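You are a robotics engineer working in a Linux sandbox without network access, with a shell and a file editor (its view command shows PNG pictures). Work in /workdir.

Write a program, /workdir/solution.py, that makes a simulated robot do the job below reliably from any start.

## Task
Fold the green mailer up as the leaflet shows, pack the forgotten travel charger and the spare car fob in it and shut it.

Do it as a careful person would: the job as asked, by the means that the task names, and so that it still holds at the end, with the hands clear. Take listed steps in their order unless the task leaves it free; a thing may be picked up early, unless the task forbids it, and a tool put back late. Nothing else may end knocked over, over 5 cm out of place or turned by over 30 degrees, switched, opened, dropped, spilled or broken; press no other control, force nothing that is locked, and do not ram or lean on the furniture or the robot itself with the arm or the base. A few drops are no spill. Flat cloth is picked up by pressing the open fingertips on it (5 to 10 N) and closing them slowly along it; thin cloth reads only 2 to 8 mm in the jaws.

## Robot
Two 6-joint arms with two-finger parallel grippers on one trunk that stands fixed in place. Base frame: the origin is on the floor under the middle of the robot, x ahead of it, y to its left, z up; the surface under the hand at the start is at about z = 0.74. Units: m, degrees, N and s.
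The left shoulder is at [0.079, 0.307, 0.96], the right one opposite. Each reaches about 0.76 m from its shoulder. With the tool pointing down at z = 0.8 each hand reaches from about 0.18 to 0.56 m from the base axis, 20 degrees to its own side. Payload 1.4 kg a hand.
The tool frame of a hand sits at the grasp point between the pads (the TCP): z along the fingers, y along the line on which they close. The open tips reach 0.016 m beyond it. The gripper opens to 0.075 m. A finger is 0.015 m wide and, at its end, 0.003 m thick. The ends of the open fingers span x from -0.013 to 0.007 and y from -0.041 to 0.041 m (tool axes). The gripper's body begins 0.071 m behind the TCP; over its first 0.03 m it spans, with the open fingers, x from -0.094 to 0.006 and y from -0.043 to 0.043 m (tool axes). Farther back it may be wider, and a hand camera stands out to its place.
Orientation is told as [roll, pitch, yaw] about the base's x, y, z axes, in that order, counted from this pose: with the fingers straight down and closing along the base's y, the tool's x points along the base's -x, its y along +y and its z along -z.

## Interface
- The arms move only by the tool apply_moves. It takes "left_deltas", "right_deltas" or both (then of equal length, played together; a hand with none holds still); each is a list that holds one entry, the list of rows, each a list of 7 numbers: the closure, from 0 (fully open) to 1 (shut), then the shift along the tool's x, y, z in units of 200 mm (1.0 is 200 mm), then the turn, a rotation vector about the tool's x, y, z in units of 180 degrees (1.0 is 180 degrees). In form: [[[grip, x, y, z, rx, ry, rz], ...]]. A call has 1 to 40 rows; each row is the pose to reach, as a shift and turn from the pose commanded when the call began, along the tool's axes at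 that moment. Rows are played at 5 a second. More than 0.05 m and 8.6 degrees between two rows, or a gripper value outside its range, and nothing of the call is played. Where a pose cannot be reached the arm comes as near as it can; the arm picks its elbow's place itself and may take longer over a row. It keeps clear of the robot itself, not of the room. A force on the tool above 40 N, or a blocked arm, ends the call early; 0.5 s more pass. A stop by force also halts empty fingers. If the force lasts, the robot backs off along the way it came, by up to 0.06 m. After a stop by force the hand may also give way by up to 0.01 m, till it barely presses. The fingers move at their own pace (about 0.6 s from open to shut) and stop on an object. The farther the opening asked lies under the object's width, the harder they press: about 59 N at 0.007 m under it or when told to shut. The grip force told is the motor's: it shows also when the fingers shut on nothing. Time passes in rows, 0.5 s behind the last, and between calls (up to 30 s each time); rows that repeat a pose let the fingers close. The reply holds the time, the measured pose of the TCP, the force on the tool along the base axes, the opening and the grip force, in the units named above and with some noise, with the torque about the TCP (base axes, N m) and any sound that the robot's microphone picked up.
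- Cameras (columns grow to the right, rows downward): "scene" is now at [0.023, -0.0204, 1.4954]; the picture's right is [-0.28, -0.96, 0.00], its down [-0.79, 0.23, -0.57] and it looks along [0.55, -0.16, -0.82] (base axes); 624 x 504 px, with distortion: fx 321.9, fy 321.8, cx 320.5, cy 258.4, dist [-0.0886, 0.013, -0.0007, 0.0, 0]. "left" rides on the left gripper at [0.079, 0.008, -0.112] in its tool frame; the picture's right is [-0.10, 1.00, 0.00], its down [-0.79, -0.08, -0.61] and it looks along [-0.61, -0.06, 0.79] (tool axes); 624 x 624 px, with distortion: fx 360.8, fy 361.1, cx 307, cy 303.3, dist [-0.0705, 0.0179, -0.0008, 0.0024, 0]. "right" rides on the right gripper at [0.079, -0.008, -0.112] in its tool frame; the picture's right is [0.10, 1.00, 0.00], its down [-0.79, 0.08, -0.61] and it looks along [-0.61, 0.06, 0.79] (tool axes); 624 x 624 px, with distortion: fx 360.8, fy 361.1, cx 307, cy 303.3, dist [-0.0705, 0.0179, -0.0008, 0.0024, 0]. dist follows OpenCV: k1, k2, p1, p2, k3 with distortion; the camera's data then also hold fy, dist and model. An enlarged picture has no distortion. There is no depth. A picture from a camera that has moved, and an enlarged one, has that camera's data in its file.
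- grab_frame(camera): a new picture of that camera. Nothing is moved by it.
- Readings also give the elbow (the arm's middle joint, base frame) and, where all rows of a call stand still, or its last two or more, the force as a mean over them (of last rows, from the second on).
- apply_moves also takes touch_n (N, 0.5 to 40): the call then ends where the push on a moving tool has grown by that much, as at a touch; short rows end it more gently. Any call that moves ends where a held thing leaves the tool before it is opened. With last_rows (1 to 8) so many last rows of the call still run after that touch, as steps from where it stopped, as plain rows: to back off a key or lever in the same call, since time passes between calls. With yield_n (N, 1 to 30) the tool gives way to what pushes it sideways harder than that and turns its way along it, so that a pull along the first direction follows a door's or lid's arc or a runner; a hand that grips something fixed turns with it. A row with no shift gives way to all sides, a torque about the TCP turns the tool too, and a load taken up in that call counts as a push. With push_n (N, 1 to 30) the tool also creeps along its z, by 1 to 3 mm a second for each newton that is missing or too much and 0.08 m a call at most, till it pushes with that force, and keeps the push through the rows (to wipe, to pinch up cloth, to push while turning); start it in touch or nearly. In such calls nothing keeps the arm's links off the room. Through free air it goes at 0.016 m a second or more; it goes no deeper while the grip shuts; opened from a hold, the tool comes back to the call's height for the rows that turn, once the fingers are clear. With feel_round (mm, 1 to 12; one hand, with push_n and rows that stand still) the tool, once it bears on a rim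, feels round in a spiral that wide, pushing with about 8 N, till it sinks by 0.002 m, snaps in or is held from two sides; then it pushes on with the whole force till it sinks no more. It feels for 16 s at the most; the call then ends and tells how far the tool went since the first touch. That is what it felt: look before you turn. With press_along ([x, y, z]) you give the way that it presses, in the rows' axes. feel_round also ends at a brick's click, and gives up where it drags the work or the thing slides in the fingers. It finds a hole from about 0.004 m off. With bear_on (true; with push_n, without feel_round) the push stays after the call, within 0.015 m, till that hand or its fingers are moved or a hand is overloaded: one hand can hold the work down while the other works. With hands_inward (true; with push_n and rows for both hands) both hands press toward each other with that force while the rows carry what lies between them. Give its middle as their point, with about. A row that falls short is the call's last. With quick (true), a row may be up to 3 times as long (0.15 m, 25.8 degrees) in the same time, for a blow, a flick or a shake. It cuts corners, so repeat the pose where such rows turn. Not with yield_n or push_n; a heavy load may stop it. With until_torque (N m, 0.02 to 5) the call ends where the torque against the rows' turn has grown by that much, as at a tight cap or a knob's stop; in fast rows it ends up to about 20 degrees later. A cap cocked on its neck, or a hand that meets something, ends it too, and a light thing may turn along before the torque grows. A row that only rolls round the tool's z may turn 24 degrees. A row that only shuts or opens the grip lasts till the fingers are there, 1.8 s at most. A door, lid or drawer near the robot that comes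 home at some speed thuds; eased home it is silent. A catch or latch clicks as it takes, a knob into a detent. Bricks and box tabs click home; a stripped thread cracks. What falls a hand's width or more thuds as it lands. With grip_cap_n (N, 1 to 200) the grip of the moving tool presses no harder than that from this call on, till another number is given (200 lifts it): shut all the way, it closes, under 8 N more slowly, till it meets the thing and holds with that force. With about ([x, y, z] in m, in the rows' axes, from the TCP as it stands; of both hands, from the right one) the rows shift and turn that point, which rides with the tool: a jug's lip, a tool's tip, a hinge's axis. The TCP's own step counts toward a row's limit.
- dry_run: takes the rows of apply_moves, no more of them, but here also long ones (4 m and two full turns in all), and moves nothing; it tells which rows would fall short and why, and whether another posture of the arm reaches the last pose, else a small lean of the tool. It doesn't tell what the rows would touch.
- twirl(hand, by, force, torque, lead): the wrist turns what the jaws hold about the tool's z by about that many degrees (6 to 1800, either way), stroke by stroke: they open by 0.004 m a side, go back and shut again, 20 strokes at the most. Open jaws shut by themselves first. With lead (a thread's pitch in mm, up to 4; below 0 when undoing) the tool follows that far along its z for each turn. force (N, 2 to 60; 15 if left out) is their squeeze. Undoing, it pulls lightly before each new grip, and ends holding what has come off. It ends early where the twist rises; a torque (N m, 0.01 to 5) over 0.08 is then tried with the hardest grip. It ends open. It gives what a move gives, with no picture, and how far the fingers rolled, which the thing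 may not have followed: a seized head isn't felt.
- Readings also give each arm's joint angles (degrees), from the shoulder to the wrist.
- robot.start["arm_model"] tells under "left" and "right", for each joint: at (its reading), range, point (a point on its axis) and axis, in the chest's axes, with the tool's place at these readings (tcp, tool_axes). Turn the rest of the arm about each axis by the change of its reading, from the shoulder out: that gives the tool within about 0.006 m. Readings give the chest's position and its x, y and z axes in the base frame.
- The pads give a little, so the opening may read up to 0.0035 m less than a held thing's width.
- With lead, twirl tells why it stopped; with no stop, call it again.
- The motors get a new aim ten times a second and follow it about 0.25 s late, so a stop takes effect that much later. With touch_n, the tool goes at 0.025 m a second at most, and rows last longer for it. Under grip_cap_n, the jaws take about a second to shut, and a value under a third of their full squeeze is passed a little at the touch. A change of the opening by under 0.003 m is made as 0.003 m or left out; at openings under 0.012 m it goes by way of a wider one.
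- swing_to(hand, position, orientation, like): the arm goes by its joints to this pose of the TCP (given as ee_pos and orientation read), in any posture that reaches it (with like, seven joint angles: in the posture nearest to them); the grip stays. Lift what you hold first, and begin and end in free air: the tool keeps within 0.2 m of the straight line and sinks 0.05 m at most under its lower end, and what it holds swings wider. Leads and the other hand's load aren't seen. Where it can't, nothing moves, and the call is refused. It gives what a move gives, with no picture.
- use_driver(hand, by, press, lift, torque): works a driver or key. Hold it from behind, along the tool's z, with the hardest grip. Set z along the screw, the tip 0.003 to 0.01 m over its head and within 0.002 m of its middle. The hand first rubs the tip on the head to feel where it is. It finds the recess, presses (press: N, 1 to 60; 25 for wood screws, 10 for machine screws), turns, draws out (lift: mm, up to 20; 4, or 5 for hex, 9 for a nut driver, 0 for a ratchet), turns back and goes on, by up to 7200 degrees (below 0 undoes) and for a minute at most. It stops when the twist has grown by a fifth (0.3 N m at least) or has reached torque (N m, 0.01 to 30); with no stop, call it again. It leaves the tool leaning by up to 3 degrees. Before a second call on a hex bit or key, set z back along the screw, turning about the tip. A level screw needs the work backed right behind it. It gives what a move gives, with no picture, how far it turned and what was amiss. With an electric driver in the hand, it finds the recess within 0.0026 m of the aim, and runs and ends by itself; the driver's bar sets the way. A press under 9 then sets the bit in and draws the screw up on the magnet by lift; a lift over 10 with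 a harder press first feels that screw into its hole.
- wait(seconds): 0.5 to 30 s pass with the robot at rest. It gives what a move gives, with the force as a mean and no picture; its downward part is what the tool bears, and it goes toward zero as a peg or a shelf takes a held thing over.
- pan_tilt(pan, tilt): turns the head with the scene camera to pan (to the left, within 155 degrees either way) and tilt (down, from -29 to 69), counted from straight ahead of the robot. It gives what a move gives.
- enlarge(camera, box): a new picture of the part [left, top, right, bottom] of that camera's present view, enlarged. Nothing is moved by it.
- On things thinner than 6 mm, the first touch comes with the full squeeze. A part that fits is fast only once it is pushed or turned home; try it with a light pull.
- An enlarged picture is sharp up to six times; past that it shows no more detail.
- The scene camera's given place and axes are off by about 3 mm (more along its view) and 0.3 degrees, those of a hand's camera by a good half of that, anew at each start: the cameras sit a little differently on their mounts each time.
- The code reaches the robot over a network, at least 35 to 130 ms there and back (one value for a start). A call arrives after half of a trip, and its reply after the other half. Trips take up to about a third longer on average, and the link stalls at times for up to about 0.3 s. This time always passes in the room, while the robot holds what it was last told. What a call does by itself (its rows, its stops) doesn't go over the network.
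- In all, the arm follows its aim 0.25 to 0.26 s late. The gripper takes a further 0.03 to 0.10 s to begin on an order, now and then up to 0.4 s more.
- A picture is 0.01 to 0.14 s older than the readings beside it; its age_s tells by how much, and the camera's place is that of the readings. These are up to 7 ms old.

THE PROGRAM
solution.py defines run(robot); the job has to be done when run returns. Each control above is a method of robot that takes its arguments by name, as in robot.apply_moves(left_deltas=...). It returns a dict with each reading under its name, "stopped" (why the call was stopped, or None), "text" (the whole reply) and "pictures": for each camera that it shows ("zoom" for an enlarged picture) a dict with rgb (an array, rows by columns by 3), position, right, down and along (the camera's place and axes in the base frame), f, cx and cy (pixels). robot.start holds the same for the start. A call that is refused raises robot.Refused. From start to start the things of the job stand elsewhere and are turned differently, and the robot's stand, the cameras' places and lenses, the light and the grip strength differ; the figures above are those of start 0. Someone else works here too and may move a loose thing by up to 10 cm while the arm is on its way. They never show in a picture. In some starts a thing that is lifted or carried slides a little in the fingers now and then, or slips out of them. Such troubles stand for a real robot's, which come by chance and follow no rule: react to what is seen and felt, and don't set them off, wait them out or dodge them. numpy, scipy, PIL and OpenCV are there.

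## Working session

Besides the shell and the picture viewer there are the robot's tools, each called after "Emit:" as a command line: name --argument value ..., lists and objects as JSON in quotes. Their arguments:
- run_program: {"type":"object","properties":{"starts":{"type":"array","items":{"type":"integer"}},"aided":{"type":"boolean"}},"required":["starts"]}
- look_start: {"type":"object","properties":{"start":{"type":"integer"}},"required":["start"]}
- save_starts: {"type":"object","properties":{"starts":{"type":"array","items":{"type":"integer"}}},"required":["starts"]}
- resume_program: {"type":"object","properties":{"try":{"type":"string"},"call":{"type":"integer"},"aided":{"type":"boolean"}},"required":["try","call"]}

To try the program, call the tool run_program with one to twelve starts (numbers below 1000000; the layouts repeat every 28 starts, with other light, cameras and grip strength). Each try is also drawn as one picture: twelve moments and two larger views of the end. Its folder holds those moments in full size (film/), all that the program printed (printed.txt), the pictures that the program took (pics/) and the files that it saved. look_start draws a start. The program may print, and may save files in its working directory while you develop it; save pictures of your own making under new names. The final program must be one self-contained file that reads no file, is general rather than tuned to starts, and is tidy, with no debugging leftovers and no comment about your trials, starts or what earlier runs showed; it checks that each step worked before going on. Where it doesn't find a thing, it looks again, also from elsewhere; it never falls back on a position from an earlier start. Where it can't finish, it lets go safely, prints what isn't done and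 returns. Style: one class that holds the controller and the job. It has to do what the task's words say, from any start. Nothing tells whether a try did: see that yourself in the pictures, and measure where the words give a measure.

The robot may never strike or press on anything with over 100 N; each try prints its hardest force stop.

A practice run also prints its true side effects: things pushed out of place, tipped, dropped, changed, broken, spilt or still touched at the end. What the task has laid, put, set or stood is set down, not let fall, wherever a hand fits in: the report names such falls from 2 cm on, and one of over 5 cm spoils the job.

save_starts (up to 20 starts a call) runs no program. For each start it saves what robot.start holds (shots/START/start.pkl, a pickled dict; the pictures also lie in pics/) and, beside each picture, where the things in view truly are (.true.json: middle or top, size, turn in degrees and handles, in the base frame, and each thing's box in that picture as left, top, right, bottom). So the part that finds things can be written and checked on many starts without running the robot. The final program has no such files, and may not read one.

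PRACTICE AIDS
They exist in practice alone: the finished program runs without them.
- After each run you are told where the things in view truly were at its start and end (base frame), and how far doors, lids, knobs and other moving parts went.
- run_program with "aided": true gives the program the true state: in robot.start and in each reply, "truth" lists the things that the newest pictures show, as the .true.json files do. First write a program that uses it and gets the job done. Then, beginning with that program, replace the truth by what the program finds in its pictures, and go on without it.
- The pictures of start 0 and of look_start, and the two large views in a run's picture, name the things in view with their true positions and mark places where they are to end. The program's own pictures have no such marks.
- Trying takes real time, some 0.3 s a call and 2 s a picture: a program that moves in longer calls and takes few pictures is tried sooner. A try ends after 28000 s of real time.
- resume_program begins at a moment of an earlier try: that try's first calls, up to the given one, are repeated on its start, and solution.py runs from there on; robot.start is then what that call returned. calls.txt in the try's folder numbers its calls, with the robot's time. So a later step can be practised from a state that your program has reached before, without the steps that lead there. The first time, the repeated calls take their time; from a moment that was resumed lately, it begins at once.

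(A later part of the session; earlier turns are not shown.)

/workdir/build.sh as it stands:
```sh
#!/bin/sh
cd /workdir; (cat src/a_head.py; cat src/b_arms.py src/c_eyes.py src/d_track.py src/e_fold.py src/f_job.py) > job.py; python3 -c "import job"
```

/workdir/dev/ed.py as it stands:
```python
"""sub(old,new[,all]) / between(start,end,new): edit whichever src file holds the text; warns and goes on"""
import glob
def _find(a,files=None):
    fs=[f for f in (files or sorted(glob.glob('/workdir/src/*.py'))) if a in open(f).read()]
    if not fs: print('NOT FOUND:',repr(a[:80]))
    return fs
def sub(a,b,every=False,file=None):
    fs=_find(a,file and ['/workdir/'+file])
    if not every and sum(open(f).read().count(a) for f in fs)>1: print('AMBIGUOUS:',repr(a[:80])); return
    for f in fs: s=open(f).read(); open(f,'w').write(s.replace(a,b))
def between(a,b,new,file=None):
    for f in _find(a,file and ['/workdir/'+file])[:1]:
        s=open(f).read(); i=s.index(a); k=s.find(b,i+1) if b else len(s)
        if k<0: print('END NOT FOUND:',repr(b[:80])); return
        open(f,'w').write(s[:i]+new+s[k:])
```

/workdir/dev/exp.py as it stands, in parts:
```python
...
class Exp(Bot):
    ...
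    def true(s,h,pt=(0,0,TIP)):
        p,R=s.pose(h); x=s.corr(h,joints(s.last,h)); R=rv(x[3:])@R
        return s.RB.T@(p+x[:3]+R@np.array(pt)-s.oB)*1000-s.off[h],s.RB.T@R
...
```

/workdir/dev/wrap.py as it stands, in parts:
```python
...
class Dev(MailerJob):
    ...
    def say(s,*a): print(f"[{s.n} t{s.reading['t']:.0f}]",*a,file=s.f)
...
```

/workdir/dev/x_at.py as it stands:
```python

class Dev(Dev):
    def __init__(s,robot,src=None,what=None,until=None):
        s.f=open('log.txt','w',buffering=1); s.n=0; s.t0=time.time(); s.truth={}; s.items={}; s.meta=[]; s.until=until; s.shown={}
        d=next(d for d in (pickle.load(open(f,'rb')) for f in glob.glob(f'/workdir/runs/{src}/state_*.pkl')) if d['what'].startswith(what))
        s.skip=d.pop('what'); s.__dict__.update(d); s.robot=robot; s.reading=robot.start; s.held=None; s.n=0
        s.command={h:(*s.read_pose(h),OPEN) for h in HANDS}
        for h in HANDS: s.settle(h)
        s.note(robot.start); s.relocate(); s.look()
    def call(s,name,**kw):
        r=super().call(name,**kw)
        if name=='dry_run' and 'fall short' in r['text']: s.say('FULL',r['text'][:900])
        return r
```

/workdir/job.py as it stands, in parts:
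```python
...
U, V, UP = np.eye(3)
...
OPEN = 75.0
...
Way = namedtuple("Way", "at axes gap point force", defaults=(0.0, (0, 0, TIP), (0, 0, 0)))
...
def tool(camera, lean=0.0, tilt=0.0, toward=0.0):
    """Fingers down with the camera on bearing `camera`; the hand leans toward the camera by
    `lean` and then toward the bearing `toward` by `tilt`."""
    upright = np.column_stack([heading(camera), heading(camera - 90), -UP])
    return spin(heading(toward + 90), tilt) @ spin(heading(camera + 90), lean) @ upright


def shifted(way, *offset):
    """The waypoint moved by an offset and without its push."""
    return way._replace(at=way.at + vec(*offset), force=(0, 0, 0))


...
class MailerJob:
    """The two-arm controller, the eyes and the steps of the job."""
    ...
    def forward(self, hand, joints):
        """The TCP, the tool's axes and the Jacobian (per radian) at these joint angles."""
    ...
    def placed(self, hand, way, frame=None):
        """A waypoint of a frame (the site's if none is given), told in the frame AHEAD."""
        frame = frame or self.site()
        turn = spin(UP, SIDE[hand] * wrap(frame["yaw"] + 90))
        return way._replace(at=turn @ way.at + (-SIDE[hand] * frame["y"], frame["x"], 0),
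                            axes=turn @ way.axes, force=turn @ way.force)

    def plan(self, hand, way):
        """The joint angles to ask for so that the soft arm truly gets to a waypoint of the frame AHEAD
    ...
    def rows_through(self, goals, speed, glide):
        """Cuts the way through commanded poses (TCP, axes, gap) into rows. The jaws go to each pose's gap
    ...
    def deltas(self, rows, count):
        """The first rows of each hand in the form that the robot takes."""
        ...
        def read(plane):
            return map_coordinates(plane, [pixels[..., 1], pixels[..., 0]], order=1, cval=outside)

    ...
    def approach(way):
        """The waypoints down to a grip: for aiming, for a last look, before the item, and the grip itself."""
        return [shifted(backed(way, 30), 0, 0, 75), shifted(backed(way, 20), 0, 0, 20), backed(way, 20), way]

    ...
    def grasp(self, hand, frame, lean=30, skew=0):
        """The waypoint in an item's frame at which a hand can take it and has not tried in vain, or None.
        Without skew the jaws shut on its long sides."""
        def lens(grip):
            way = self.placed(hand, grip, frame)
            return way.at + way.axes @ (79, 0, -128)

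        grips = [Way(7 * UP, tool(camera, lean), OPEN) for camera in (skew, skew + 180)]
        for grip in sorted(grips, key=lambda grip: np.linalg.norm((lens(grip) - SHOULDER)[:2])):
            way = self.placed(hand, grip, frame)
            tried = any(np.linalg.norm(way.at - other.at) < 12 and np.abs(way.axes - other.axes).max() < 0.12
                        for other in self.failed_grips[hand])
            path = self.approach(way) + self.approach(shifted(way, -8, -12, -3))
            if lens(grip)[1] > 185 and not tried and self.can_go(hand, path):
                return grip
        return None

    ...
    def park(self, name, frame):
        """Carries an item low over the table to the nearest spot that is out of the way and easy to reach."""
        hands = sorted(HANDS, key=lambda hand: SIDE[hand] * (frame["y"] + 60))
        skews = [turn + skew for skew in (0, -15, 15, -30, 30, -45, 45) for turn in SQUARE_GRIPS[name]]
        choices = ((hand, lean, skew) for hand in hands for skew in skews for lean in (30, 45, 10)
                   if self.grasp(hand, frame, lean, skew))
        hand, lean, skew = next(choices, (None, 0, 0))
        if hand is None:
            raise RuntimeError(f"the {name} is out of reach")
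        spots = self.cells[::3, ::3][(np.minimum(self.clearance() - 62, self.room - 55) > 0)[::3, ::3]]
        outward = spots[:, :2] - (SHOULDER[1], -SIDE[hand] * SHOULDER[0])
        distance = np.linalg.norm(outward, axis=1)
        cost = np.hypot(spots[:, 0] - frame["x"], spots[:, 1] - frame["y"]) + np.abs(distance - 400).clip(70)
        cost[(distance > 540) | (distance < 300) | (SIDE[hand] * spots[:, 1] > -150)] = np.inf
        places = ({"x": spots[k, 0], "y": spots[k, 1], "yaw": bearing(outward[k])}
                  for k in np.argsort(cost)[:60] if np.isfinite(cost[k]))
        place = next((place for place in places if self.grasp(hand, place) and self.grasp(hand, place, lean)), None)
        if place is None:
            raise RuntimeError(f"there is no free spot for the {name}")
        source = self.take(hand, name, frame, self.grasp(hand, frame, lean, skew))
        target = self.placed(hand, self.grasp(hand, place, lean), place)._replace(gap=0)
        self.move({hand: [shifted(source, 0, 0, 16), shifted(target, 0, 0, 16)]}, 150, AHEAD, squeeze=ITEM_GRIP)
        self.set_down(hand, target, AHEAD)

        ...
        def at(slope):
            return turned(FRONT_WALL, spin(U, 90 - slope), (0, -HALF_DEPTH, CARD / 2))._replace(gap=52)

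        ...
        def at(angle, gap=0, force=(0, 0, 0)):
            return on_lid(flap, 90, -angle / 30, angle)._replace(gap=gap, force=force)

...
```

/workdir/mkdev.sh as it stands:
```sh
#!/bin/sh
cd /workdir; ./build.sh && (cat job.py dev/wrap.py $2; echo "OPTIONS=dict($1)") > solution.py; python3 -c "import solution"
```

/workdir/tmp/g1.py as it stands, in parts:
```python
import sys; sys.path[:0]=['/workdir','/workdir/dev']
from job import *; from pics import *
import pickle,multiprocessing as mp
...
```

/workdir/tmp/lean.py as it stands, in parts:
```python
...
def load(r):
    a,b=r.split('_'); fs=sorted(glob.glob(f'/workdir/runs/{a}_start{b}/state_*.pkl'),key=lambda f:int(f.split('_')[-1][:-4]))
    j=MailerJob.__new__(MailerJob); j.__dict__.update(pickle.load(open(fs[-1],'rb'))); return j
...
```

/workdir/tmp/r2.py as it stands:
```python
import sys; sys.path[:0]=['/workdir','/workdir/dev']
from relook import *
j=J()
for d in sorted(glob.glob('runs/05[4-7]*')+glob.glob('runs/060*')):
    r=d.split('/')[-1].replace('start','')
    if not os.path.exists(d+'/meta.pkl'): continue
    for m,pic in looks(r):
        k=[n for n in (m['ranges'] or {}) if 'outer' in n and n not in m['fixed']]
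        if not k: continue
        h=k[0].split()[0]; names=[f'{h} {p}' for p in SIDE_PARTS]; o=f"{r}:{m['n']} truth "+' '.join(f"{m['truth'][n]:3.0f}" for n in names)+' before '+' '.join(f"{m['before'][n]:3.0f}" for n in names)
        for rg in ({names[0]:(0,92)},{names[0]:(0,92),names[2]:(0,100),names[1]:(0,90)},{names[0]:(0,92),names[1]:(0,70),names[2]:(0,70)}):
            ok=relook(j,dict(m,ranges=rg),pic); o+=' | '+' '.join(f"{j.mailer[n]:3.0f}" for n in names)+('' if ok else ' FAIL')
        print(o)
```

Emit:
run_program --starts '[4045]' --aided true

```text
start 4045: the program ran to its end; ended at 178 s after 339 calls; force stops 0; side effects: none; picture: runs/074_start4045/film.png
truly, at the start (base frame, m): green mailer middle [0.448, 0.016, 0.741], turned -12.0 degrees; forgotten travel charger middle [0.268, 0.414, 0.75], turned -12.0 degrees; green mailer inside top [0.449, 0.02, 0.743], turned -12.0 degrees; spare car fob middle [0.528, -0.344, 0.748], turned -66.0 degrees; green mailer left back ear middle [0.35, 0.128, 0.741], turned to 0.0 degrees (shut 90.0, open 0.0); green mailer left wall top middle [0.284, 0.05, 0.741], turned to 0.0 degrees (shut 90.0, open 0.0); green mailer left lid wing middle [0.377, 0.215, 0.741], turned to 0.0 degrees (shut 90.0, open 0.0); green mailer left inner wall middle [0.249, 0.057, 0.741], turned to 0.0 degrees (shut 90.0, open 0.0); green mailer left outer wall middle [0.321, 0.043, 0.741], turned to -0.0 degrees (shut 90.0, open 0.0); green mailer back wall middle [0.466, 0.106, 0.741], turned to -0.0 degrees (shut 90.0, open 0.0); green mailer lid middle [0.484, 0.193, 0.741], turned to -0.0 degrees (shut 90.0, open 0.0); green mailer left front ear middle [0.314, -0.047, 0.741], turned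 to -0.0 degrees (shut 90.0, open 0.0); green mailer tuck flap middle [0.502, 0.277, 0.741], turned to -0.0 degrees (shut 90.0, open 0.0); green mailer front wall middle [0.43, -0.073, 0.741], turned to 0.0 degrees (shut 90.0, open 0.0); green mailer right back ear middle [0.582, 0.08, 0.741], turned to 0.0 degrees (shut 90.0, open 0.0); green mailer right lid wing middle [0.592, 0.171, 0.741], turned to 0.0 degrees (shut 90.0, open 0.0)
truly, at the end (base frame, m): green mailer middle [0.448, 0.016, 0.741], turned -12.0 degrees; forgotten travel charger middle [0.268, 0.414, 0.75], turned -12.0 degrees; green mailer inside top [0.449, 0.02, 0.743], turned -12.0 degrees; spare car fob middle [0.528, -0.344, 0.748], turned -66.0 degrees; green mailer left lid wing middle [0.377, 0.215, 0.741], turned to 0.0 degrees (shut 90.0, open 0.0); green mailer tuck flap middle [0.502, 0.277, 0.741], turned to -0.0 degrees (shut 90.0, open 0.0); green mailer lid middle [0.484, 0.193, 0.741], turned to -0.0 degrees (shut 90.0, open 0.0); green mailer left back ear middle [0.35, 0.128, 0.741], turned to 0.0 degrees (shut 90.0, open 0.0)
truly, parts that move: green mailer left back ear turns from 90 (shut) to 0 (open) degrees: 0 at the start, 0 to 0 on the way, 0 at the end; green mailer left wall top turns from 90 (shut) to 0 (open) degrees: 0 at the start, 0 to 0 on the way, 0 at the end; green mailer left lid wing turns from 90 (shut) to 0 (open) degrees: 0 at the start, 0 to 0 on the way, 0 at the end; green mailer left inner wall turns from 90 (shut) to 0 (open) degrees: 0 at the start, 0 to 0 on the way, 0 at the end; green mailer left outer wall turns from 90 (shut) to 0 (open) degrees: -0 at the start, -0 to -0 on the way, -0 at the end; green mailer back wall turns from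 90 (shut) to 0 (open) degrees: -0 at the start, -0 to -0 on the way, -0 at the end; green mailer lid turns from 90 (shut) to 0 (open) degrees: -0 at the start, -0 to -0 on the way, -0 at the end; green mailer left front ear turns from 90 (shut) to 0 (open) degrees: -0 at the start, -0 to -0 on the way, -0 at the end
```

```bash
cd /workdir; cat runs/074_start4045/probe.txt; tail -2 runs/074_start4045/log.txt | cut -c1-200
```

```text
[7, -8, -99]
[7, -5, -8, -8]
[-99, -99, -99]
[-99, -99, -99, -99]
y130:  x170: - - - - x210: - - - - x250: l10/45 l45/-30 ok l10/0 x290: l10/0 l10/0 ok ok x330: l10/0 ok ok ok
y210:  x170: - - - - x210: - - - - x250: l10/45 l10/-30 ok l10/0 x290: l10/0 l10/0 ok ok x330: l10/0 ok ok ok
y280:  x170: - - - - x210: - - - - x250: l10/45 l10/-30 ok l10/0 x290: l10/0 l10/0 ok ok x330: l10/0 ok ok ok
y350:  x170: - - - - x210: - - - - x250: l10/45 l10/-30 ok l10/0 x290: l10/0 l10/0 ok ok x330: l10/0 ok ok ok
y420:  x170: - - - - x210: - - - - x250: l10/45 l10/-30 ok l10/0 x290: l10/15 l10/0 ok ok x330: ok ok ok ok
y500:  x170: l10/45 - l10/-30 l10/0 x210: l10/15 - l10/-15 l10/0 x250: l10/15 l10/-30 ok ok x290: l10/0 l10/0 ok ok x330: ok ok ok ok
```

```bash
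cd /workdir; grep -h "] table " runs/06*/log.txt runs/071*/log.txt | awk '{print int($4), int($5)}' | sort -n | uniq -c | tr '\n' ';'; echo; sed -n '/def read_table/,/def wood_near/p' src/c_eyes.py; python3 - <<'X'
import glob,json,numpy as np
P=[]
for f in glob.glob('/workdir/shots/*/pics/*scene*.true.json'):
    t=json.load(open(f)); t=t if isinstance(t,list) else t.get('things',t.get('truth'))
    for e in t:
        if e['name'].split()[-1] in('charger','fob'): P.append((round(e['centre'][0]*1000),round(e['centre'][1]*1000),e['name'].split()[-1]))
P=sorted(set(P)); print(len(P),P[:14],P[-5:])
X
```

```text
      1 184 680;      1 188 672;      2 188 684;      1 192 688;      2 232 712;      1 236 720;      1 236 736;      1 240 684;      2 240 716;      1 240 724;      3 240 732;      1 288 776;      2 300 844;      1 324 836;      1 328 832;      2 328 840;      2 336 720;      2 336 808;      2 336 840;      1 336 844;      1 340 836;
    def read_table(self, view):
        """Notes how far each cell is from anything but bare table or mailer, the table's front edge
        and the foot of whatever stands at the back."""
        colour = self.table_map(view, view["rgb"], 0) / view["wood"]
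        tint = np.log((colour[..., 2] + 1e-3) / (colour[..., 0] + 1e-3))
        bare = (-0.25 < tint) & (tint < 0.13) & (colour[..., 0] > 0.62)
        mailer = cv2.dilate(self.table_map(view, self.silhouette(view, self.mailer), 0), np.ones((7, 7))) > 0
        pictures = (self.table_map(view, view["green"], 0) > 0.5) & ~mailer
        other = cv2.morphologyEx((~bare & ~mailer).astype(np.uint8), cv2.MORPH_OPEN, np.ones((3, 3)))
        other |= cv2.dilate(cv2.erode(pictures.astype(np.uint8), np.ones((3, 3))), np.ones((19, 19))) & ~mailer
        _, labels, stats, _ = cv2.connectedComponentsWithStats(other)
        other[stats[labels, 4] * 16 < 9000] = 0
        self.room = 4 * cv2.distanceTransform(1 - other, cv2.DIST_L2, 5)
        xs, middle = self.cells[:, 0, 0], other[:, np.abs(self.cells[0, :, 1]) < 360].mean(axis=1)
        self.front_edge = xs[(xs < 400) & (middle > 0.4)].max(initial=xs[0])
        self.back_limit = xs[(xs > 560) & (middle > 0.12)].min(initial=xs[-1])

    def wood_near(self, view, frame):
57 [(268, 414, 'charger'), (343, -315, 'fob'), (349, 271, 'charger'), (351, 211, 'charger'), (361, 289, 'charger'), (364, 239, 'charger'), (367, 365, 'charger'), (370, -562, 'fob'), (370, 347, 'charger'), (384, 519, 'charger'), (396, 297, 'charger'), (404, -559, 'fob'), (406, 252, 'charger'), (415, -405, 'fob')] [(629, 214, 'charger'), (638, 25, 'charger'), (652, -384, 'fob'), (680, -393, 'fob'), (680, -392, 'fob')]
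```

```bash
cd /workdir; cat > tmp/r1.py <<'X'
import sys,pickle; sys.path[:0]=['/workdir']
from job import *
class R: start=pickle.load(open('/workdir/shots/300/start.pkl','rb'))
j=MailerJob(R); j.can_go=lambda h,p:min(j.plan(h,w)[1] for w in p)>=5
for leans in ((30,45,10),(30,45,10,-10),(30,45,10,-20)):
  print(leans)
  for y in (210,350,420,500):
    line=f'y{y}: '
    for x in (170,210,250):
        line+=f' x{x}:'
        for yaw in (-10,35,80,125):
            fr=dict(x=x,y=y,yaw=yaw)
            c=next(((h,l,s) for h in ('left',) for s in (0,-15,15,-30,30,-45,45) for l in leans if j.grasp(h,fr,l,s)),None); line+=' '+('-' if c is None else 'ok' if c==('left',30,0) else f'{c[1]}/{c[2]}')
    print(line)
X
OMP_NUM_THREADS=1 python3 tmp/r1.py; sed 's/lens(grip)\[1\] > 185/lens(grip)[1] > 85/' job.py > tmp/jobx.py; sed 's/from job import/from jobx import/' tmp/r1.py > tmp/r2.py; cd tmp; OMP_NUM_THREADS=1 python3 r2.py
```

```text
(30, 45, 10)
y210:  x170: - - - - x210: 10/-45 10/0 10/0 10/30 x250: 10/45 10/-15 ok 10/0
y350:  x170: - - - - x210: - - - - x250: 10/45 10/-15 ok 10/0
y420:  x170: - - - - x210: 10/30 10/-45 10/0 ok x250: 10/30 10/-15 ok 10/0
y500:  x170: 10/0 10/45 30/-30 ok x210: 10/15 30/-45 ok ok x250: 10/15 10/-15 ok ok
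(30, 45, 10, -10)
y210:  x170: - -10/-15 -10/15 - x210: 10/-45 10/0 10/0 -10/15 x250: -10/0 -10/0 ok 10/0
y350:  x170: - - - - x210: - -10/-30 -10/0 -10/15 x250: -10/0 -10/0 ok 10/0
y420:  x170: -10/30 - -10/-30 -10/0 x210: -10/15 -10/-30 10/0 ok x250: -10/0 -10/0 ok 10/0
y500:  x170: 10/0 10/45 30/-30 ok x210: -10/0 -10/-30 ok ok x250: -10/0 -10/0 ok ok
(30, 45, 10, -20)
y210:  x170: -20/-45 -20/0 -20/30 - x210: -20/30 10/0 10/0 -20/0 x250: -20/0 -20/0 ok 10/0
y350:  x170: - - - - x210: -20/30 -20/0 -20/0 -20/0 x250: -20/0 -20/0 ok 10/0
y420:  x170: -20/15 - -20/-45 -20/0 x210: -20/15 -20/0 10/0 ok x250: -20/0 -20/0 ok 10/0
y500:  x170: 10/0 10/45 30/-30 ok x210: -20/0 -20/0 ok ok x250: -20/0 -20/0 ok ok
(30, 45, 10)
y210:  x170: - - - - x210: 10/0 ok 10/0 10/0 x250: 10/0 ok ok 10/0
y350:  x170: - - - - x210: - - - - x250: 10/0 10/0 ok ok
y420:  x170: - - - - x210: 10/0 10/0 10/0 ok x250: 10/0 10/0 ok ok
y500:  x170: 10/0 10/0 10/0 ok x210: 10/0 10/0 ok ok x250: ok ok ok ok
(30, 45, 10, -10)
y210:  x170: -10/0 -10/0 -10/0 -10/0 x210: 10/0 ok 10/0 10/0 x250: 10/0 ok ok 10/0
y350:  x170: -10/0 -10/0 -10/0 -10/-15 x210: -10/0 -10/0 -10/0 -10/0 x250: 10/0 10/0 ok ok
y420:  x170: -10/0 -10/0 -10/0 -10/0 x210: 10/0 10/0 10/0 ok x250: 10/0 10/0 ok ok
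y500:  x170: 10/0 10/0 10/0 ok x210: 10/0 10/0 ok ok x250: ok ok ok ok
(30, 45, 10, -20)
y210:  x170: -20/0 -20/0 -20/0 -20/0 x210: 10/0 ok 10/0 10/0 x250: 10/0 ok ok 10/0
y350:  x170: -20/0 -20/0 -20/0 -20/0 x210: -20/0 -20/0 -20/0 -20/0 x250: 10/0 10/0 ok ok
y420:  x170: -20/0 -20/0 -20/0 -20/0 x210: 10/0 10/0 10/0 ok x250: 10/0 10/0 ok ok
y500:  x170: 10/0 10/0 10/0 ok x210: 10/0 10/0 ok ok x250: ok ok ok ok
```

```bash
cd /workdir; PYTHONPATH=dev python3 - <<'X'
from ed import *
sub('for lean in (30, 45, 10)','for lean in (30, 45, 10, -20)')
X
sed -i 's/s.held=None; s.n=0/s.held=None; s.n=0; s.failed_grips={h:[] for h in HANDS}/' dev/x_at.py; ./mkdev.sh "src='071_start4045',what='pack the charger',until='pack the fob'" dev/x_at.py && echo built; awk 'length>120' job.py
```

```text
built
```

Emit:
resume_program --try "070_start4045" --call 467 --aided true

```text
start 4045: the program ran to its end; ended at 537 s after 87 calls; force stops 0; side effects: none; picture: runs/075_start4045/film.png
truly, at the start (base frame, m): green mailer middle [0.448, 0.016, 0.741], turned -12.0 degrees; forgotten travel charger middle [0.268, 0.414, 0.75], turned -12.0 degrees; green mailer inside top [0.449, 0.02, 0.743], turned -12.0 degrees; spare car fob middle [0.528, -0.344, 0.748], turned -66.0 degrees; green mailer left back ear middle [0.35, 0.128, 0.741], turned to 0.0 degrees (shut 90.0, open 0.0); green mailer left wall top middle [0.284, 0.05, 0.741], turned to 0.0 degrees (shut 90.0, open 0.0); green mailer left lid wing middle [0.377, 0.215, 0.741], turned to 0.0 degrees (shut 90.0, open 0.0); green mailer left inner wall middle [0.249, 0.057, 0.741], turned to 0.0 degrees (shut 90.0, open 0.0); green mailer left outer wall middle [0.321, 0.043, 0.741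], turned to -0.0 degrees (shut 90.0, open 0.0); green mailer back wall middle [0.466, 0.106, 0.741], turned to -0.0 degrees (shut 90.0, open 0.0); green mailer lid middle [0.484, 0.193, 0.741], turned to -0.0 degrees (shut 90.0, open 0.0); green mailer left front ear middle [0.314, -0.047, 0.741], turned to -0.0 degrees (shut 90.0, open 0.0); green mailer tuck flap middle [0.502, 0.277, 0.741], turned to -0.0 degrees (shut 90.0, open 0.0); green mailer front wall middle [0.43, -0.073, 0.741], turned to 0.0 degrees (shut 90.0, open 0.0); green mailer right back ear middle [0.582, 0.08, 0.741], turned to 0.0 degrees (shut 90.0, open 0.0); green mailer right lid wing middle [0.592, 0.171, 0.741], turned to 0.0 degrees (shut 90.0, open 0.0)
truly, at the end (base frame, m): green mailer middle [0.396, -0.003, 0.741], turned -89.0 degrees; forgotten travel charger middle [0.402, 0.028, 0.753], turned 1.0 degrees; green mailer inside top [0.4, -0.003, 0.743], turned -89.0 degrees; spare car fob middle [0.57, -0.342, 0.748], turned -2.0 degrees; green mailer left lid wing middle [0.452, 0.108, 0.865], turned to 1.2 degrees (shut 90.0, open 0.0); green mailer left wall top middle [0.394, 0.09, 0.808], turned to 90.5 degrees (shut 90.0, open 0.0); green mailer left outer wall middle [0.394, 0.094, 0.775], turned to 89.6 degrees (shut 90.0, open 0.0); green mailer left front ear middle [0.362, 0.09, 0.774], turned to 89.5 degrees (shut 90.0, open 0.0); green mailer left inner wall middle [0.394, 0.086, 0.775], turned to 88.8 degrees (shut 90.0, open 0.0); green mailer tuck flap middle [0.452, -0.002, 0.95], turned to 8.0 degrees (shut 90.0, open 0.0); green mailer lid middle [0.455, -0.002, 0.864], turned to -0.9 degrees (shut 90.0, open 0.0); green mailer front wall middle [0.338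, -0.004, 0.775], turned to 89.4 degrees (shut 90.0, open 0.0); green mailer back wall middle [0.454, -0.002, 0.775], turned to 90.0 degrees (shut 90.0, open 0.0); green mailer right wall top middle [0.398, -0.096, 0.809], turned to 90.1 degrees (shut 90.0, open 0.0); green mailer right inner wall middle [0.398, -0.092, 0.776], turned to 89.3 degrees (shut 90.0, open 0.0); green mailer right lid wing middle [0.457, -0.112, 0.865], turned to 0.2 degrees (shut 90.0, open 0.0)
truly, parts that move: green mailer left back ear turns from 90 (shut) to 0 (open) degrees: 0 at the start, 0 to 0 on the way, 0 at the end; green mailer left wall top turns from 90 (shut) to 0 (open) degrees: 0 at the start, 0 to 90.5 on the way, 90.5 at the end; green mailer left lid wing turns from 90 (shut) to 0 (open) degrees: 0 at the start, 0 to 1.2 on the way, 1.2 at the end; green mailer left inner wall turns from 90 (shut) to 0 (open) degrees: 0 at the start, 0 to 88.8 on the way, 88.8 at the end; green mailer left outer wall turns from 90 (shut) to 0 (open) degrees: -0 at the start, -0 to 89.6 on the way, 89.6 at the end; green mailer back wall turns from 90 (shut) to 0 (open) degrees: -0 at the start, -0 to 90 on the way, 90 at the end; green mailer lid turns from 90 (shut) to 0 (open) degrees: -0 at the start, -0.9 to -0 on the way, -0.9 at the end; green mailer left front ear turns from 90 (shut) to 0 (open) degrees: -0 at the start, -0 to 89.5 on the way, 89.5 at the end
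pack the charger: a pose on the way is out of reach
```

```bash
cd /workdir; grep -v '^  File\|^    \|FULL' runs/075_start4045/log.txt | head -50 | cut -c1-170
```

```text
[3 t478] RELOCATE x396(-0.1) y0(+3.2) yaw-89(+0.3) F88(-1) B90(-0)
[4 t478] LOOK(0.2s) x398(+2.5) y-1(+1.7) yaw-89(+0.1) F88(-1) B90(-0) T8(+5)
[4 t478] === pack the charger (wall 8)
[5 t478] packed? charger False [234. 326.  -9.  10.]
[7 t481]  l[490,290,200] e[0,0,0] F[0,0,0] r[490,290,200] e[0,0,0] F[0,1,-1] |  x396 y-3 charger[234, 326, -9, 10] fob[570, -342, -2, 8]
[9 t481] item charger [234.7 327.4  -8.8] err [0.7 1.4 0.2] 0.99
[12 t485]  l[313,232,108] e[-3,3,0] F[0,0,0] |  T8
[13 t485] item charger [232.  325.4 -10.2] err [-2.  -0.6 -1.2] 0.98
[14 t485]   !! left hand would fall short: row 3, 4 (row 3: the arm would meet the robot's body; short by 0.008 m and 0.0 degrees; no clear posture reaches the last pose 
[15 t486]  l[316,230,44] e[-4,1,22] F[-1,0,1] | 
[15 t486] WITHDRAW
Traceback (most recent call last):
RuntimeError: a pose on the way is out of reach
[32 t497] LOOK(0.2s) x398(+2.4) y-1(+1.7) yaw-89(+0.1) F89(-1) B90(-0) T8(+0)
[33 t497] packed? charger False [234. 326.  -9.  10.]
[35 t499]  l[490,290,200] e[-1,0,0] F[-1,-1,0] r[490,290,200] e[0,0,0] F[0,0,0] | 
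[37 t499] item charger [234.7 327.4  -8.8] err [0.7 1.4 0.2] 0.99
[43 t502]  l[326,245,110] e[0,0,-1] F[0,0,0] | 
[44 t502] item charger [230.  328.1  -9.5] err [-4.   2.1 -0.5] 0.99
[46 t504]  l[327,237,46] e[-1,-1,2] F[0,1,1] | 
[47 t504] gone? False
[49 t506]  l[328,230,7] e[-1,1,1] F[0,0,0] | 
[51 t508]  l[328,230,7] e[0,0,1] F[-1,1,0] w41.5 | 
[54 t510]  l[348,388,23] e[-2,1,-1] F[-3,0,0] w41.5 |  charger[392, 343, 7, 23]
[56 t512]  l[348,388,7] e[0,2,2] F[1,0,2] w41.5 |  charger[393, 345, 7, 10]
[58 t514]  l[348,383,112] e[-1,1,-3] F[0,0,0] | 
[60 t516]  l[490,290,200] e[1,-1,0] F[3,1,1] r[490,290,200] e[-1,0,0] F[0,0,0] | 
[62 t516] item charger [393.4 346.    7.5] err [0.4 1.  0.5] 0.99
[65 t518]  l[344,379,108] e[0,-1,1] F[0,0,0] | 
[66 t518] item charger [388.9 347.    7.5] err [-4.1  2.   0.5] 0.99
[68 t520]  l[346,379,44] e[-1,1,3] F[0,0,0] | 
[69 t520] gone? False
[71 t522]  l[347,389,7] e[-1,-1,0] F[-1,0,1] | 
[73 t524]  l[347,389,7] e[0,0,1] F[-1,0,2] w41.5 | 
[75 t526]  l[238,369,25] e[1,-6,-4] F[0,0,0] w41.5 |  charger[367, 237, 1, 23]
[76 t526] LOOK(0.2s) x398(+2.4) y-1(+1.7) yaw-89(+0.1) F88(-1) B90(-0) T8(+0)
[78 t530]  l[31,4,35] e[0,-1,0] F[0,0,0] w41.5 |  charger[402, 28, 1, 34]
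[80 t531]  l[31,4,10] e[0,-3,4] F[-2,1,4] w41.5 |  charger[402, 28, 1, 13]
[82 t534]  l[31,-1,115] e[1,-2,0] F[0,0,0] | 
[84 t537]  l[270,375,175] e[0,-1,0] F[0,0,0] | 
[85 t537] LOOK(0.2s) x398(+2.4) y-1(+1.7) yaw-89(+0.1) F88(-1) B90(-0) T8(+0)
[86 t537] packed? charger True [402.  28.   1.  13.]
[87 t537] LOOK(0.2s) x398(+2.4) y-1(+1.7) yaw-89(+0.1) F89(-1) B90(-0) T8(+0)
[87 t537] no state Can't pickle <class '<run_path>.Way'>: import of module '<run_path>' failed
[87 t537] === pack the fob (wall 114)
[87 t537] END {'x': 396.0, 'y': -3.0, 'yaw': -89.0, 'tilt': 0, 'left back ear': 89.5, 'left rim': 90.5, 'left wing': 1.2, 'left inner': 88.8, 'left outer': 89.6, 'back': 
```

```bash
cd /workdir; cat dev/x_at.py > dev/x_at2.py; cat >> dev/x_at2.py <<'X'
    def run(s):
        h='left'
        for fr in (dict(x=234.7,y=327.4,yaw=-8.8),dict(x=232,y=325.4,yaw=-10.2)):
            g=s.grasp(h,fr,skew=90) or s.grasp(h,fr); way=s.placed(h,g,fr); s.say('grip',way.at,way.axes.T.round(2).tolist())
            for tag,w in (('nom',way),('shift',shifted(way,-8,-12,-3)),('u',shifted(way,-8,0,0)),('v',shifted(way,0,-12,0)),('+u',shifted(way,8,0,0))):
                path=s.approach(w); poses=[(*s.forward(h,s.plan(h,p)[0])[:2],p.gap) for p in path]
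                s.say(tag,[round(s.plan(h,p)[1]) for p in path],s.plan(h,path[1])[0])
                s.say('   long',s.robot.dry_run(**s.deltas({h:poses},40))['text'][:200])
                rows=s.rows_through({h:poses},230,False)
                s.say('   short',len(rows[h]),s.robot.dry_run(**s.deltas(rows,40))['text'][:200])
X
./mkdev.sh "src='071_start4045',what='pack the charger',until='pack the fob'" dev/x_at2.py && echo built
```

```text
built
```

Emit:
resume_program --try "070_start4045" --call 467 --aided true

```text
start 4045: the program ran to its end; ended at 479 s after 5 calls; force stops 0; side effects: none; picture: runs/076_start4045/film.png
truly, at the start (base frame, m): green mailer middle [0.448, 0.016, 0.741], turned -12.0 degrees; forgotten travel charger middle [0.268, 0.414, 0.75], turned -12.0 degrees; green mailer inside top [0.449, 0.02, 0.743], turned -12.0 degrees; spare car fob middle [0.528, -0.344, 0.748], turned -66.0 degrees; green mailer left back ear middle [0.35, 0.128, 0.741], turned to 0.0 degrees (shut 90.0, open 0.0); green mailer left wall top middle [0.284, 0.05, 0.741], turned to 0.0 degrees (shut 90.0, open 0.0); green mailer left lid wing middle [0.377, 0.215, 0.741], turned to 0.0 degrees (shut 90.0, open 0.0); green mailer left inner wall middle [0.249, 0.057, 0.741], turned to 0.0 degrees (shut 90.0, open 0.0); green mailer left outer wall middle [0.321, 0.043, 0.741], turned to -0.0 degrees (shut 90.0, open 0.0); green mailer back wall middle [0.466, 0.106, 0.741], turned to -0.0 degrees (shut 90.0, open 0.0); green mailer lid middle [0.484, 0.193, 0.741], turned to -0.0 degrees (shut 90.0, open 0.0); green mailer left front ear middle [0.314, -0.047, 0.741], turned to -0.0 degrees (shut 90.0, open 0.0);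 green mailer tuck flap middle [0.502, 0.277, 0.741], turned to -0.0 degrees (shut 90.0, open 0.0); green mailer front wall middle [0.43, -0.073, 0.741], turned to 0.0 degrees (shut 90.0, open 0.0); green mailer right back ear middle [0.582, 0.08, 0.741], turned to 0.0 degrees (shut 90.0, open 0.0); green mailer right lid wing middle [0.592, 0.171, 0.741], turned to 0.0 degrees (shut 90.0, open 0.0)
truly, at the end (base frame, m): green mailer middle [0.396, -0.003, 0.741], turned -89.0 degrees; forgotten travel charger middle [0.234, 0.326, 0.75], turned -9.0 degrees; green mailer inside top [0.4, -0.003, 0.743], turned -89.0 degrees; spare car fob middle [0.57, -0.342, 0.748], turned -2.0 degrees; green mailer left lid wing middle [0.452, 0.108, 0.865], turned to 1.2 degrees (shut 90.0, open 0.0); green mailer right lid wing middle [0.457, -0.112, 0.865], turned to 0.2 degrees (shut 90.0, open 0.0); green mailer left wall top middle [0.394, 0.09, 0.808], turned to 90.5 degrees (shut 90.0, open 0.0); green mailer right wall top middle [0.398, -0.096, 0.809], turned to 90.1 degrees (shut 90.0, open 0.0); green mailer right front ear middle [0.366, -0.097, 0.774], turned to 89.5 degrees (shut 90.0, open 0.0); green mailer left front ear middle [0.362, 0.09, 0.774], turned to 89.5 degrees (shut 90.0, open 0.0); green mailer left outer wall middle [0.394, 0.094, 0.775], turned to 89.6 degrees (shut 90.0, open 0.0); green mailer right outer wall middle [0.398, -0.099, 0.775], turned to 89.6 degrees (shut 90.0, open 0.0)
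truly, parts that move: green mailer left back ear turns from 90 (shut) to 0 (open) degrees: 0 at the start, 0 to 0 on the way, 0 at the end; green mailer left wall top turns from 90 (shut) to 0 (open) degrees: 0 at the start, 0 to 90.5 on the way, 90.5 at the end; green mailer left lid wing turns from 90 (shut) to 0 (open) degrees: 0 at the start, 0 to 1.2 on the way, 1.2 at the end; green mailer left inner wall turns from 90 (shut) to 0 (open) degrees: 0 at the start, 0 to 0 on the way, 0 at the end; green mailer left outer wall turns from 90 (shut) to 0 (open) degrees: -0 at the start, -0 to 89.6 on the way, 89.6 at the end; green mailer back wall turns from 90 (shut) to 0 (open) degrees: -0 at the start, -0 to -0 on the way, -0 at the end; green mailer lid turns from 90 (shut) to 0 (open) degrees: -0 at the start, -0 to -0 on the way, -0 at the end; green mailer left front ear turns from 90 (shut) to 0 (open) degrees: -0 at the start, -0 to 89.5 on the way, 89.5 at the end
DEV CRASH
```

```bash
cd /workdir; cat runs/076_start4045/log.txt | head -50 | cut -c1-230
```

```text
[3 t478] RELOCATE x396(-0.1) y0(+3.2) yaw-89(+0.3) F88(-1) B90(-0)
[4 t478] LOOK(0.2s) x398(+2.5) y-1(+1.7) yaw-89(+0.1) F88(-1) B90(-0) T8(+5)
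[5 t478]   !! left hand would fall short: row 5, 6, 7, 8 (row 5: the arm would meet the robot's body; short by 0.087 m and 0.0 degrees; no clear posture reaches the last pose from here; it does with the tool turned
[5 t478] FULL left hand would fall short: row 5, 6, 7, 8 (row 5: the arm would meet the robot's body; short by 0.087 m and 0.0 degrees; no clear posture reaches the last pose from here; it does with the tool turned by [-9.0, 11.0,
Traceback (most recent call last):
  File "solution.py", line 1733, in run
    try: j.run()
         ~~~~~^^
  File "solution.py", line 1753, in run
    g=s.grasp(h,fr,skew=90) or s.grasp(h,fr); way=s.placed(h,g,fr); s.say('grip',way.at,way.axes.T.round(2).tolist())
                                                  ~~~~~~~~^^^^^^^^
  File "solution.py", line 288, in placed
    return way._replace(at=turn @ way.at + (-SIDE[hand] * frame["y"], frame["x"], 0),
           ^^^^^^^^^^^^
AttributeError: 'NoneType' object has no attribute '_replace'
[5 t478] END {'x': 396.0, 'y': -3.0, 'yaw': -89.0, 'tilt': 0, 'left back ear': 89.5, 'left rim': 90.5, 'left wing': 1.2, 'left inner': 89.0, 'left outer': 89.6, 'back': 89.9, 'lid': -1.4, 'left front ear': 89.5, 'tuck': 2.4, 'fron
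```

```bash
cd /workdir; python3 - <<'X'
s=open('dev/x_at2.py').read()
s=s.replace("g=s.grasp(h,fr,skew=90) or s.grasp(h,fr); way=s.placed(h,g,fr);","way=min((s.placed(h,Way(7*UP,tool(c,30),OPEN),fr) for c in (90,270)),key=lambda w:s.approach(w)[0].at[0]);")
s=s.replace("[:200]","[:110]")
open('dev/x_at2.py','w').write(s)
X
./mkdev.sh "src='071_start4045',what='pack the charger',until='pack the fob'" dev/x_at2.py && echo built; grep -n "^\[1[0-2] " runs/075_start4045/log.txt | cut -c1-200; sed -n 8,16p runs/075_start4045/calls.txt
```

```text
built
7:[12 t485]  l[313,232,108] e[-3,3,0] F[0,0,0] |  T8
8 7.4 s apply_moves
9 7.5 s grab_frame
10 9.0 s grab_frame
11 10.4 s dry_run
12 13.0 s apply_moves
13 13.1 s grab_frame
14 14.6 s grab_frame
15 15.8 s dry_run
16 19.2 s apply_moves
```

Emit:
resume_program --try "070_start4045" --call 467

```text
start 4045: the program ran to its end; ended at 481 s after 24 calls; force stops 0; side effects: none; picture: runs/077_start4045/film.png
truly, at the start (base frame, m): green mailer middle [0.448, 0.016, 0.741], turned -12.0 degrees; forgotten travel charger middle [0.268, 0.414, 0.75], turned -12.0 degrees; green mailer inside top [0.449, 0.02, 0.743], turned -12.0 degrees; spare car fob middle [0.528, -0.344, 0.748], turned -66.0 degrees; green mailer left back ear middle [0.35, 0.128, 0.741], turned to 0.0 degrees (shut 90.0, open 0.0); green mailer left wall top middle [0.284, 0.05, 0.741], turned to 0.0 degrees (shut 90.0, open 0.0); green mailer left lid wing middle [0.377, 0.215, 0.741], turned to 0.0 degrees (shut 90.0, open 0.0); green mailer left inner wall middle [0.249, 0.057, 0.741], turned to 0.0 degrees (shut 90.0, open 0.0); green mailer left outer wall middle [0.321, 0.043, 0.741], turned to -0.0 degrees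 (shut 90.0, open 0.0); green mailer back wall middle [0.466, 0.106, 0.741], turned to -0.0 degrees (shut 90.0, open 0.0); green mailer lid middle [0.484, 0.193, 0.741], turned to -0.0 degrees (shut 90.0, open 0.0); green mailer left front ear middle [0.314, -0.047, 0.741], turned to -0.0 degrees (shut 90.0, open 0.0); green mailer tuck flap middle [0.502, 0.277, 0.741], turned to -0.0 degrees (shut 90.0, open 0.0); green mailer front wall middle [0.43, -0.073, 0.741], turned to 0.0 degrees (shut 90.0, open 0.0); green mailer right back ear middle [0.582, 0.08, 0.741], turned to 0.0 degrees (shut 90.0, open 0.0); green mailer right lid wing middle [0.592, 0.171, 0.741], turned to 0.0 degrees (shut 90.0, open 0.0)
truly, at the end (base frame, m): green mailer middle [0.396, -0.003, 0.741], turned -89.0 degrees; forgotten travel charger middle [0.234, 0.326, 0.75], turned -9.0 degrees; green mailer inside top [0.4, -0.003, 0.743], turned -89.0 degrees; spare car fob middle [0.57, -0.342, 0.748], turned -2.0 degrees; green mailer left lid wing middle [0.452, 0.108, 0.865], turned to 1.2 degrees (shut 90.0, open 0.0); green mailer right lid wing middle [0.457, -0.112, 0.865], turned to 0.2 degrees (shut 90.0, open 0.0); green mailer left wall top middle [0.394, 0.09, 0.808], turned to 90.5 degrees (shut 90.0, open 0.0); green mailer right wall top middle [0.398, -0.096, 0.809], turned to 90.1 degrees (shut 90.0, open 0.0); green mailer right front ear middle [0.366, -0.097, 0.774], turned to 89.5 degrees (shut 90.0, open 0.0); green mailer left front ear middle [0.362, 0.09, 0.774], turned to 89.5 degrees (shut 90.0, open 0.0); green mailer left outer wall middle [0.394, 0.094, 0.775], turned to 89.6 degrees (shut 90.0, open 0.0); green mailer right outer wall middle [0.398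, -0.099, 0.775], turned to 89.6 degrees (shut 90.0, open 0.0)
truly, parts that move: green mailer left back ear turns from 90 (shut) to 0 (open) degrees: 0 at the start, 0 to 0 on the way, 0 at the end; green mailer left wall top turns from 90 (shut) to 0 (open) degrees: 0 at the start, 0 to 90.5 on the way, 90.5 at the end; green mailer left lid wing turns from 90 (shut) to 0 (open) degrees: 0 at the start, 0 to 1.2 on the way, 1.2 at the end; green mailer left inner wall turns from 90 (shut) to 0 (open) degrees: 0 at the start, 0 to 0 on the way, 0 at the end; green mailer left outer wall turns from 90 (shut) to 0 (open) degrees: -0 at the start, -0 to 89.6 on the way, 89.6 at the end; green mailer back wall turns from 90 (shut) to 0 (open) degrees: -0 at the start, -0 to -0 on the way, -0 at the end; green mailer lid turns from 90 (shut) to 0 (open) degrees: -0 at the start, -0 to -0 on the way, -0 at the end; green mailer left front ear turns from 90 (shut) to 0 (open) degrees: -0 at the start, -0 to 89.5 on the way, 89.5 at the end
```

```bash
cd /workdir; cat runs/077_start4045/log.txt | head -50 | cut -c1-170
```

```text
[3 t478] RELOCATE x396(-4.1) y0(+6.2) yaw-89(+0.3) F88(-1) B90(-0)
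[4 t478] LOOK(0.1s) x398(-1.5) y-1(+4.7) yaw-89(+0.1) F88(-1) B90(-0) T8(+5)
[4 t478] grip [327.4 234.7   7. ] [[-0.86, -0.13, -0.5], [-0.15, 0.99, -0.0], [0.49, 0.08, -0.87]]
[4 t478] nom [20, 13, 11, 9] [ 13.3  -5.6 155.2  31.9 120.5  95.7]
[4 t478]    long every row is in reach
[4 t478]    short 15 every row is in reach
[4 t478] shift [16, 11, 9, 7] [ 17.1  -6.5 157.   33.2 120.3 100.1]
[4 t478]    long left hand would fall short: row 2, 3, 4 (row 2: the arm would meet the robot's body; short by 0.034 m and 0.0 
[4 t478]    short 15 left hand would fall short: row 13, 14, 15 (row 13: the arm would meet the robot's body; short by 0.033 m and 
[4 t478] u [17, 14, 12, 9] [ 15.9  -4.6 154.4  33.2 120.4  98.8]
[4 t478]    long every row is in reach
[4 t478]    short 15 every row is in reach
[4 t478] v [19, 11, 8, 6] [ 14.3  -8.4 157.4  33.  120.5  96.8]
[4 t478]    long left hand would fall short: row 2, 3, 4 (row 2: the arm would meet the robot's body; short by 0.03 m and 0.0 d
[4 t478]    short 15 left hand would fall short: row 13, 14, 15 (row 13: the arm would meet the robot's body; short by 0.029 m and 
[4 t478] +u [22, 12, 10, 8] [ 10.5  -6.6 156.   30.5 120.6  92.5]
[4 t478]    long every row is in reach
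[4 t478]    short 15 every row is in reach
[4 t478] grip [325.4 232.    7. ] [[-0.85, -0.15, -0.5], [-0.18, 0.98, -0.0], [0.49, 0.09, -0.87]]
[4 t478] nom [21, 12, 10, 8] [ 14.2  -6.7 156.   31.8 120.5  95.1]
[4 t478]    long left hand would fall short: row 2, 3, 4 (row 2: the arm would meet the robot's body; short by 0.015 m and 0.0 
[4 t478]    short 15 left hand would fall short: row 13, 14, 15 (row 13: the arm would meet the robot's body; short by 0.013 m and 
[4 t478] shift [16, 10, 8, 6] [ 18.2  -7.5 157.7  33.3 120.3  99.8]
[4 t478]    long left hand would fall short: row 2, 3, 4 (row 2: the arm would meet the robot's body; short by 0.04 m and 0.0 d
[4 t478]    short 15 left hand would fall short: row 12, 13, 14, 15 (row 12: the arm would meet the robot's body; short by 0.007 m 
[4 t478] u [18, 13, 11, 9] [ 16.9  -5.6 155.2  33.2 120.4  98.3]
[4 t478]    long left hand would fall short: row 2, 3, 4 (row 2: the arm would meet the robot's body; short by 0.015 m and 0.0 
[4 t478]    short 15 left hand would fall short: row 13, 14, 15 (row 13: the arm would meet the robot's body; short by 0.014 m and 
[4 t478] v [19, 10, 8, 5] [ 15.3  -9.5 158.2  33.1 120.5  96.4]
[4 t478]    long left hand would fall short: row 2, 3, 4 (row 2: the arm would meet the robot's body; short by 0.036 m and 0.0 
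[4 t478]    short 15 left hand would fall short: row 12, 13, 14, 15 (row 12: the arm would meet the robot's body; short by 0.004 m 
[4 t478] +u [21, 11, 9, 7] [ 11.4  -7.6 156.8  30.4 120.6  91.9]
[4 t478]    long left hand would fall short: row 2, 3, 4 (row 2: the arm would meet the robot's body; short by 0.015 m and 0.0 
[4 t478]    short 15 left hand would fall short: row 13, 14, 15 (row 13: the arm would meet the robot's body; short by 0.013 m and 
[4 t478] END {'x': 400.0, 'y': -6.0, 'yaw': -89.0, 'tilt': 0, 'left back ear': 89.5, 'left rim': 90.4, 'left wing': 1.0, 'left inner': 89.0, 'left outer': 89.6, 'back': 8
```

```bash
cd /workdir; ./build.sh; cp tmp/fallback_069.py solution.py; for s in 4032 4048 4040; do echo $s; cat runs/070_start$s/printed.txt; done; grep -n "stop" runs/070_start4032/calls.txt | head; sed -n '/def pry/,/def raise_back_wall/p' src/e_fold.py; python3 - <<'X'
import glob,os
for r in ('070_start4048','071_start4048'):
    fs=sorted(glob.glob(f'/workdir/runs/{r}/pics/*.png'),key=lambda f:int(os.path.basename(f).split('_')[0]))
    print(r,' '.join(os.path.basename(f)[:-4].replace('_zoom','z').replace('_scene','S').replace('_left','L').replace('_right','R') for f in fs))
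X
```

```text
4032
kink the front wall: a move was cut short: stopped in row 5 (left hand): the force on the tool passed its limit at 40 N (the readings are from after the stop); the commanded pose is now the measured one
The mailer is folded, packed and shut.
4048
The mailer is folded, packed and shut.
4040
clear the fob out of the way: a move was cut short: stopped in row 6 (right hand): the held thing left the tool; the commanded pose is now the measured one
The mailer is folded, packed and shut.
    def pry(self, hand, edge, roll):
        """Kinks up a flat flap that ends at u = edge: one finger pins the card behind the crease, the
        other grips the edge, and the hand rolls."""
        def edge_finger(u, z, force=(0, 0, 0), tilt=10):
            return Way(vec(u, 0, z), tool(-90, 0, tilt), OPEN, (0, -OPEN / 2, TIP), force)

        def pinning_finger(tilt, gap, width, force):
            return Way(vec(edge - 76.5, 0, CARD), tool(-90, 0, tilt), gap, (0, width / 2 + 1.5, TIP), force)

        landing = edge_finger(edge + 8, 0, -2 * UP)
        self.move({hand: [edge_finger(edge + 8, 30)]}, 230)
        self.move({hand: [edge_finger(edge + 8, 6), landing]}, 60)
        self.feel_table(hand, landing)
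        self.move({hand: [edge_finger(edge + 8, 0, -0.8 * UP), edge_finger(edge - 1, 0, -0.8 * UP - U)]}, 50)
        edge = self.where(hand, landing.point).at[0]
        press = -27 * UP - 1.2 * U
        self.move({hand: [edge_finger(edge, 0, -1.5 * UP - 1.2 * U, 4.2), pinning_finger(4.2, OPEN, OPEN, press)]}, 80)
        self.move({hand: [pinning_finger(4.2, 0, OPEN, press)]}, squeeze=LIGHT_GRIP)
        gripped = width = self.width(hand)
        if gripped > 55:
            edge += 74 - gripped
            self.move({hand: [pinning_finger(-roll * 74 / gripped, 0, gripped - 2, -27 * UP)]}, 60, squeeze=LIGHT_GRIP)
            width = self.width(hand)
        tilt = -13 if gripped > 55 else 4
        self.move({hand: [pinning_finger(tilt - 1, 0, width, -27 * UP), pinning_finger(tilt, OPEN, width, -13 * UP),
                          shifted(pinning_finger(tilt, OPEN, OPEN, 0), 4, 0, 20)]}, 60, squeeze=LIGHT_GRIP)
        self.stand_by(hand, camera=-90)

    def wedge(self, hand, flap, edge, v=0):
        """Slides the shut fingers under a kinked-up flap that ends at u = edge."""
        rise = np.clip(self.mailer[flap] / 2 - 2, 2, 4.5)
        landing = Way(vec(edge + 14, v, 2.5), tool(-90, 0, 55), force=-1.5 * UP)
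        self.move({hand: [shifted(landing, 0, 0, 45)]}, 230)
        self.move({hand: [shifted(landing, 0, 0, 7.5), landing]}, 60)
        self.feel_table(hand, landing)
        self.move({hand: [shifted(landing, 0, 0, rise), shifted(landing, -29, 0, rise)]}, 45)

    def pin_base(self, hand, way, force):
        self.move({hand: [shifted(way, 0, 0, 40)]}, 200)
        self.move({hand: [shifted(way, 0, 0, 9), way, way._replace(force=-force * UP)]}, 80)

    @staticmethod
    def behind_wall(angles, distance, tilt, force=0.0, v=0):
        """Shut fingers that push on a wall of the mailer that lies sideways, or on the lid beyond it."""
        at, inward = along_chain(U, HALF_DEPTH, (WALL, LID), angles, distance)
        return Way(at + v * V, tool(-90, 0, tilt), force=force * inward)

    def overbend_wall(self, hand, tilts, distance, v=0):
        """Pushes a wall far past upright and keeps it there, so that it springs back to about upright."""
        def pushes(angles, effort):
            return [self.behind_wall([angle], distance, np.interp(angle, list(tilts), list(tilts.values())),
                                     effort * np.interp(angle, (15, 50, 70, 147), (0.3, 1.5, 2.5, 5.7)), v)
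                    for angle in angles]

        self.move({hand: pushes(tilts, 1)}, 80)
        self.wait(9)
        self.move({hand: pushes((125, 100, 75, 55), 0)}, 100)

    def raise_back_wall(self):
070_start4048 000S 000L 000R 004S 005S 006z 009L 010R 014L 015R 019L 020R 024L 025R 029L 030R 033z 034z 038S 039z 047L 050L 067S 068z 070z 073S 074z 082R 086R 102S 103z 105z 113S 114z 122S 123z 131S 132z 135L 136R 140L 141R 144L 145R 149z 150z 169z 188z 218z 245z 257z 258z 269z 275z 282z 293z 298z 306z 317z 322z 329z 340z 375z 376z 381z 388z 423z 424z 429z 430z 433S 434z 438L 441L 448z 457z 458z 459z 460z 464S 465z 469R 472R 479z 488z 489z 490z 498z 508z 514z 521z 532z 537z 549z 566z 569R 586z 589R 621z 624R 656z 659R 691z 694R 725z 735z 738R 769z 772R 785z
071_start4048 000S 000L 000R 004S 005S 006z 009L 010R 014L 015R 019L 020R 024L 025R 029L 030R 033z 034z 038S 039z 047L 050L 067S 068z 070z 073S 074z 082R 086R 102S 103z 105z 113S 114z 122S 123z 131S 132z 135L 136R 140L 141R 144L 145R 149z 150z 169z 188z 218z 245z 257z 258z 269z 275z 282z 293z 298z 306z 317z 322z 329z 340z 375z 376z 381z 388z 423z 424z 429z 430z 433S 434z 438L 441L 448z 457z 458z 459z 460z 464S 465z 469R 472R 479z 488z 489z 490z 498z 508z 514z 521z 532z 537z 549z 566z 569R 586z 589R 621z 624R 637z
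```

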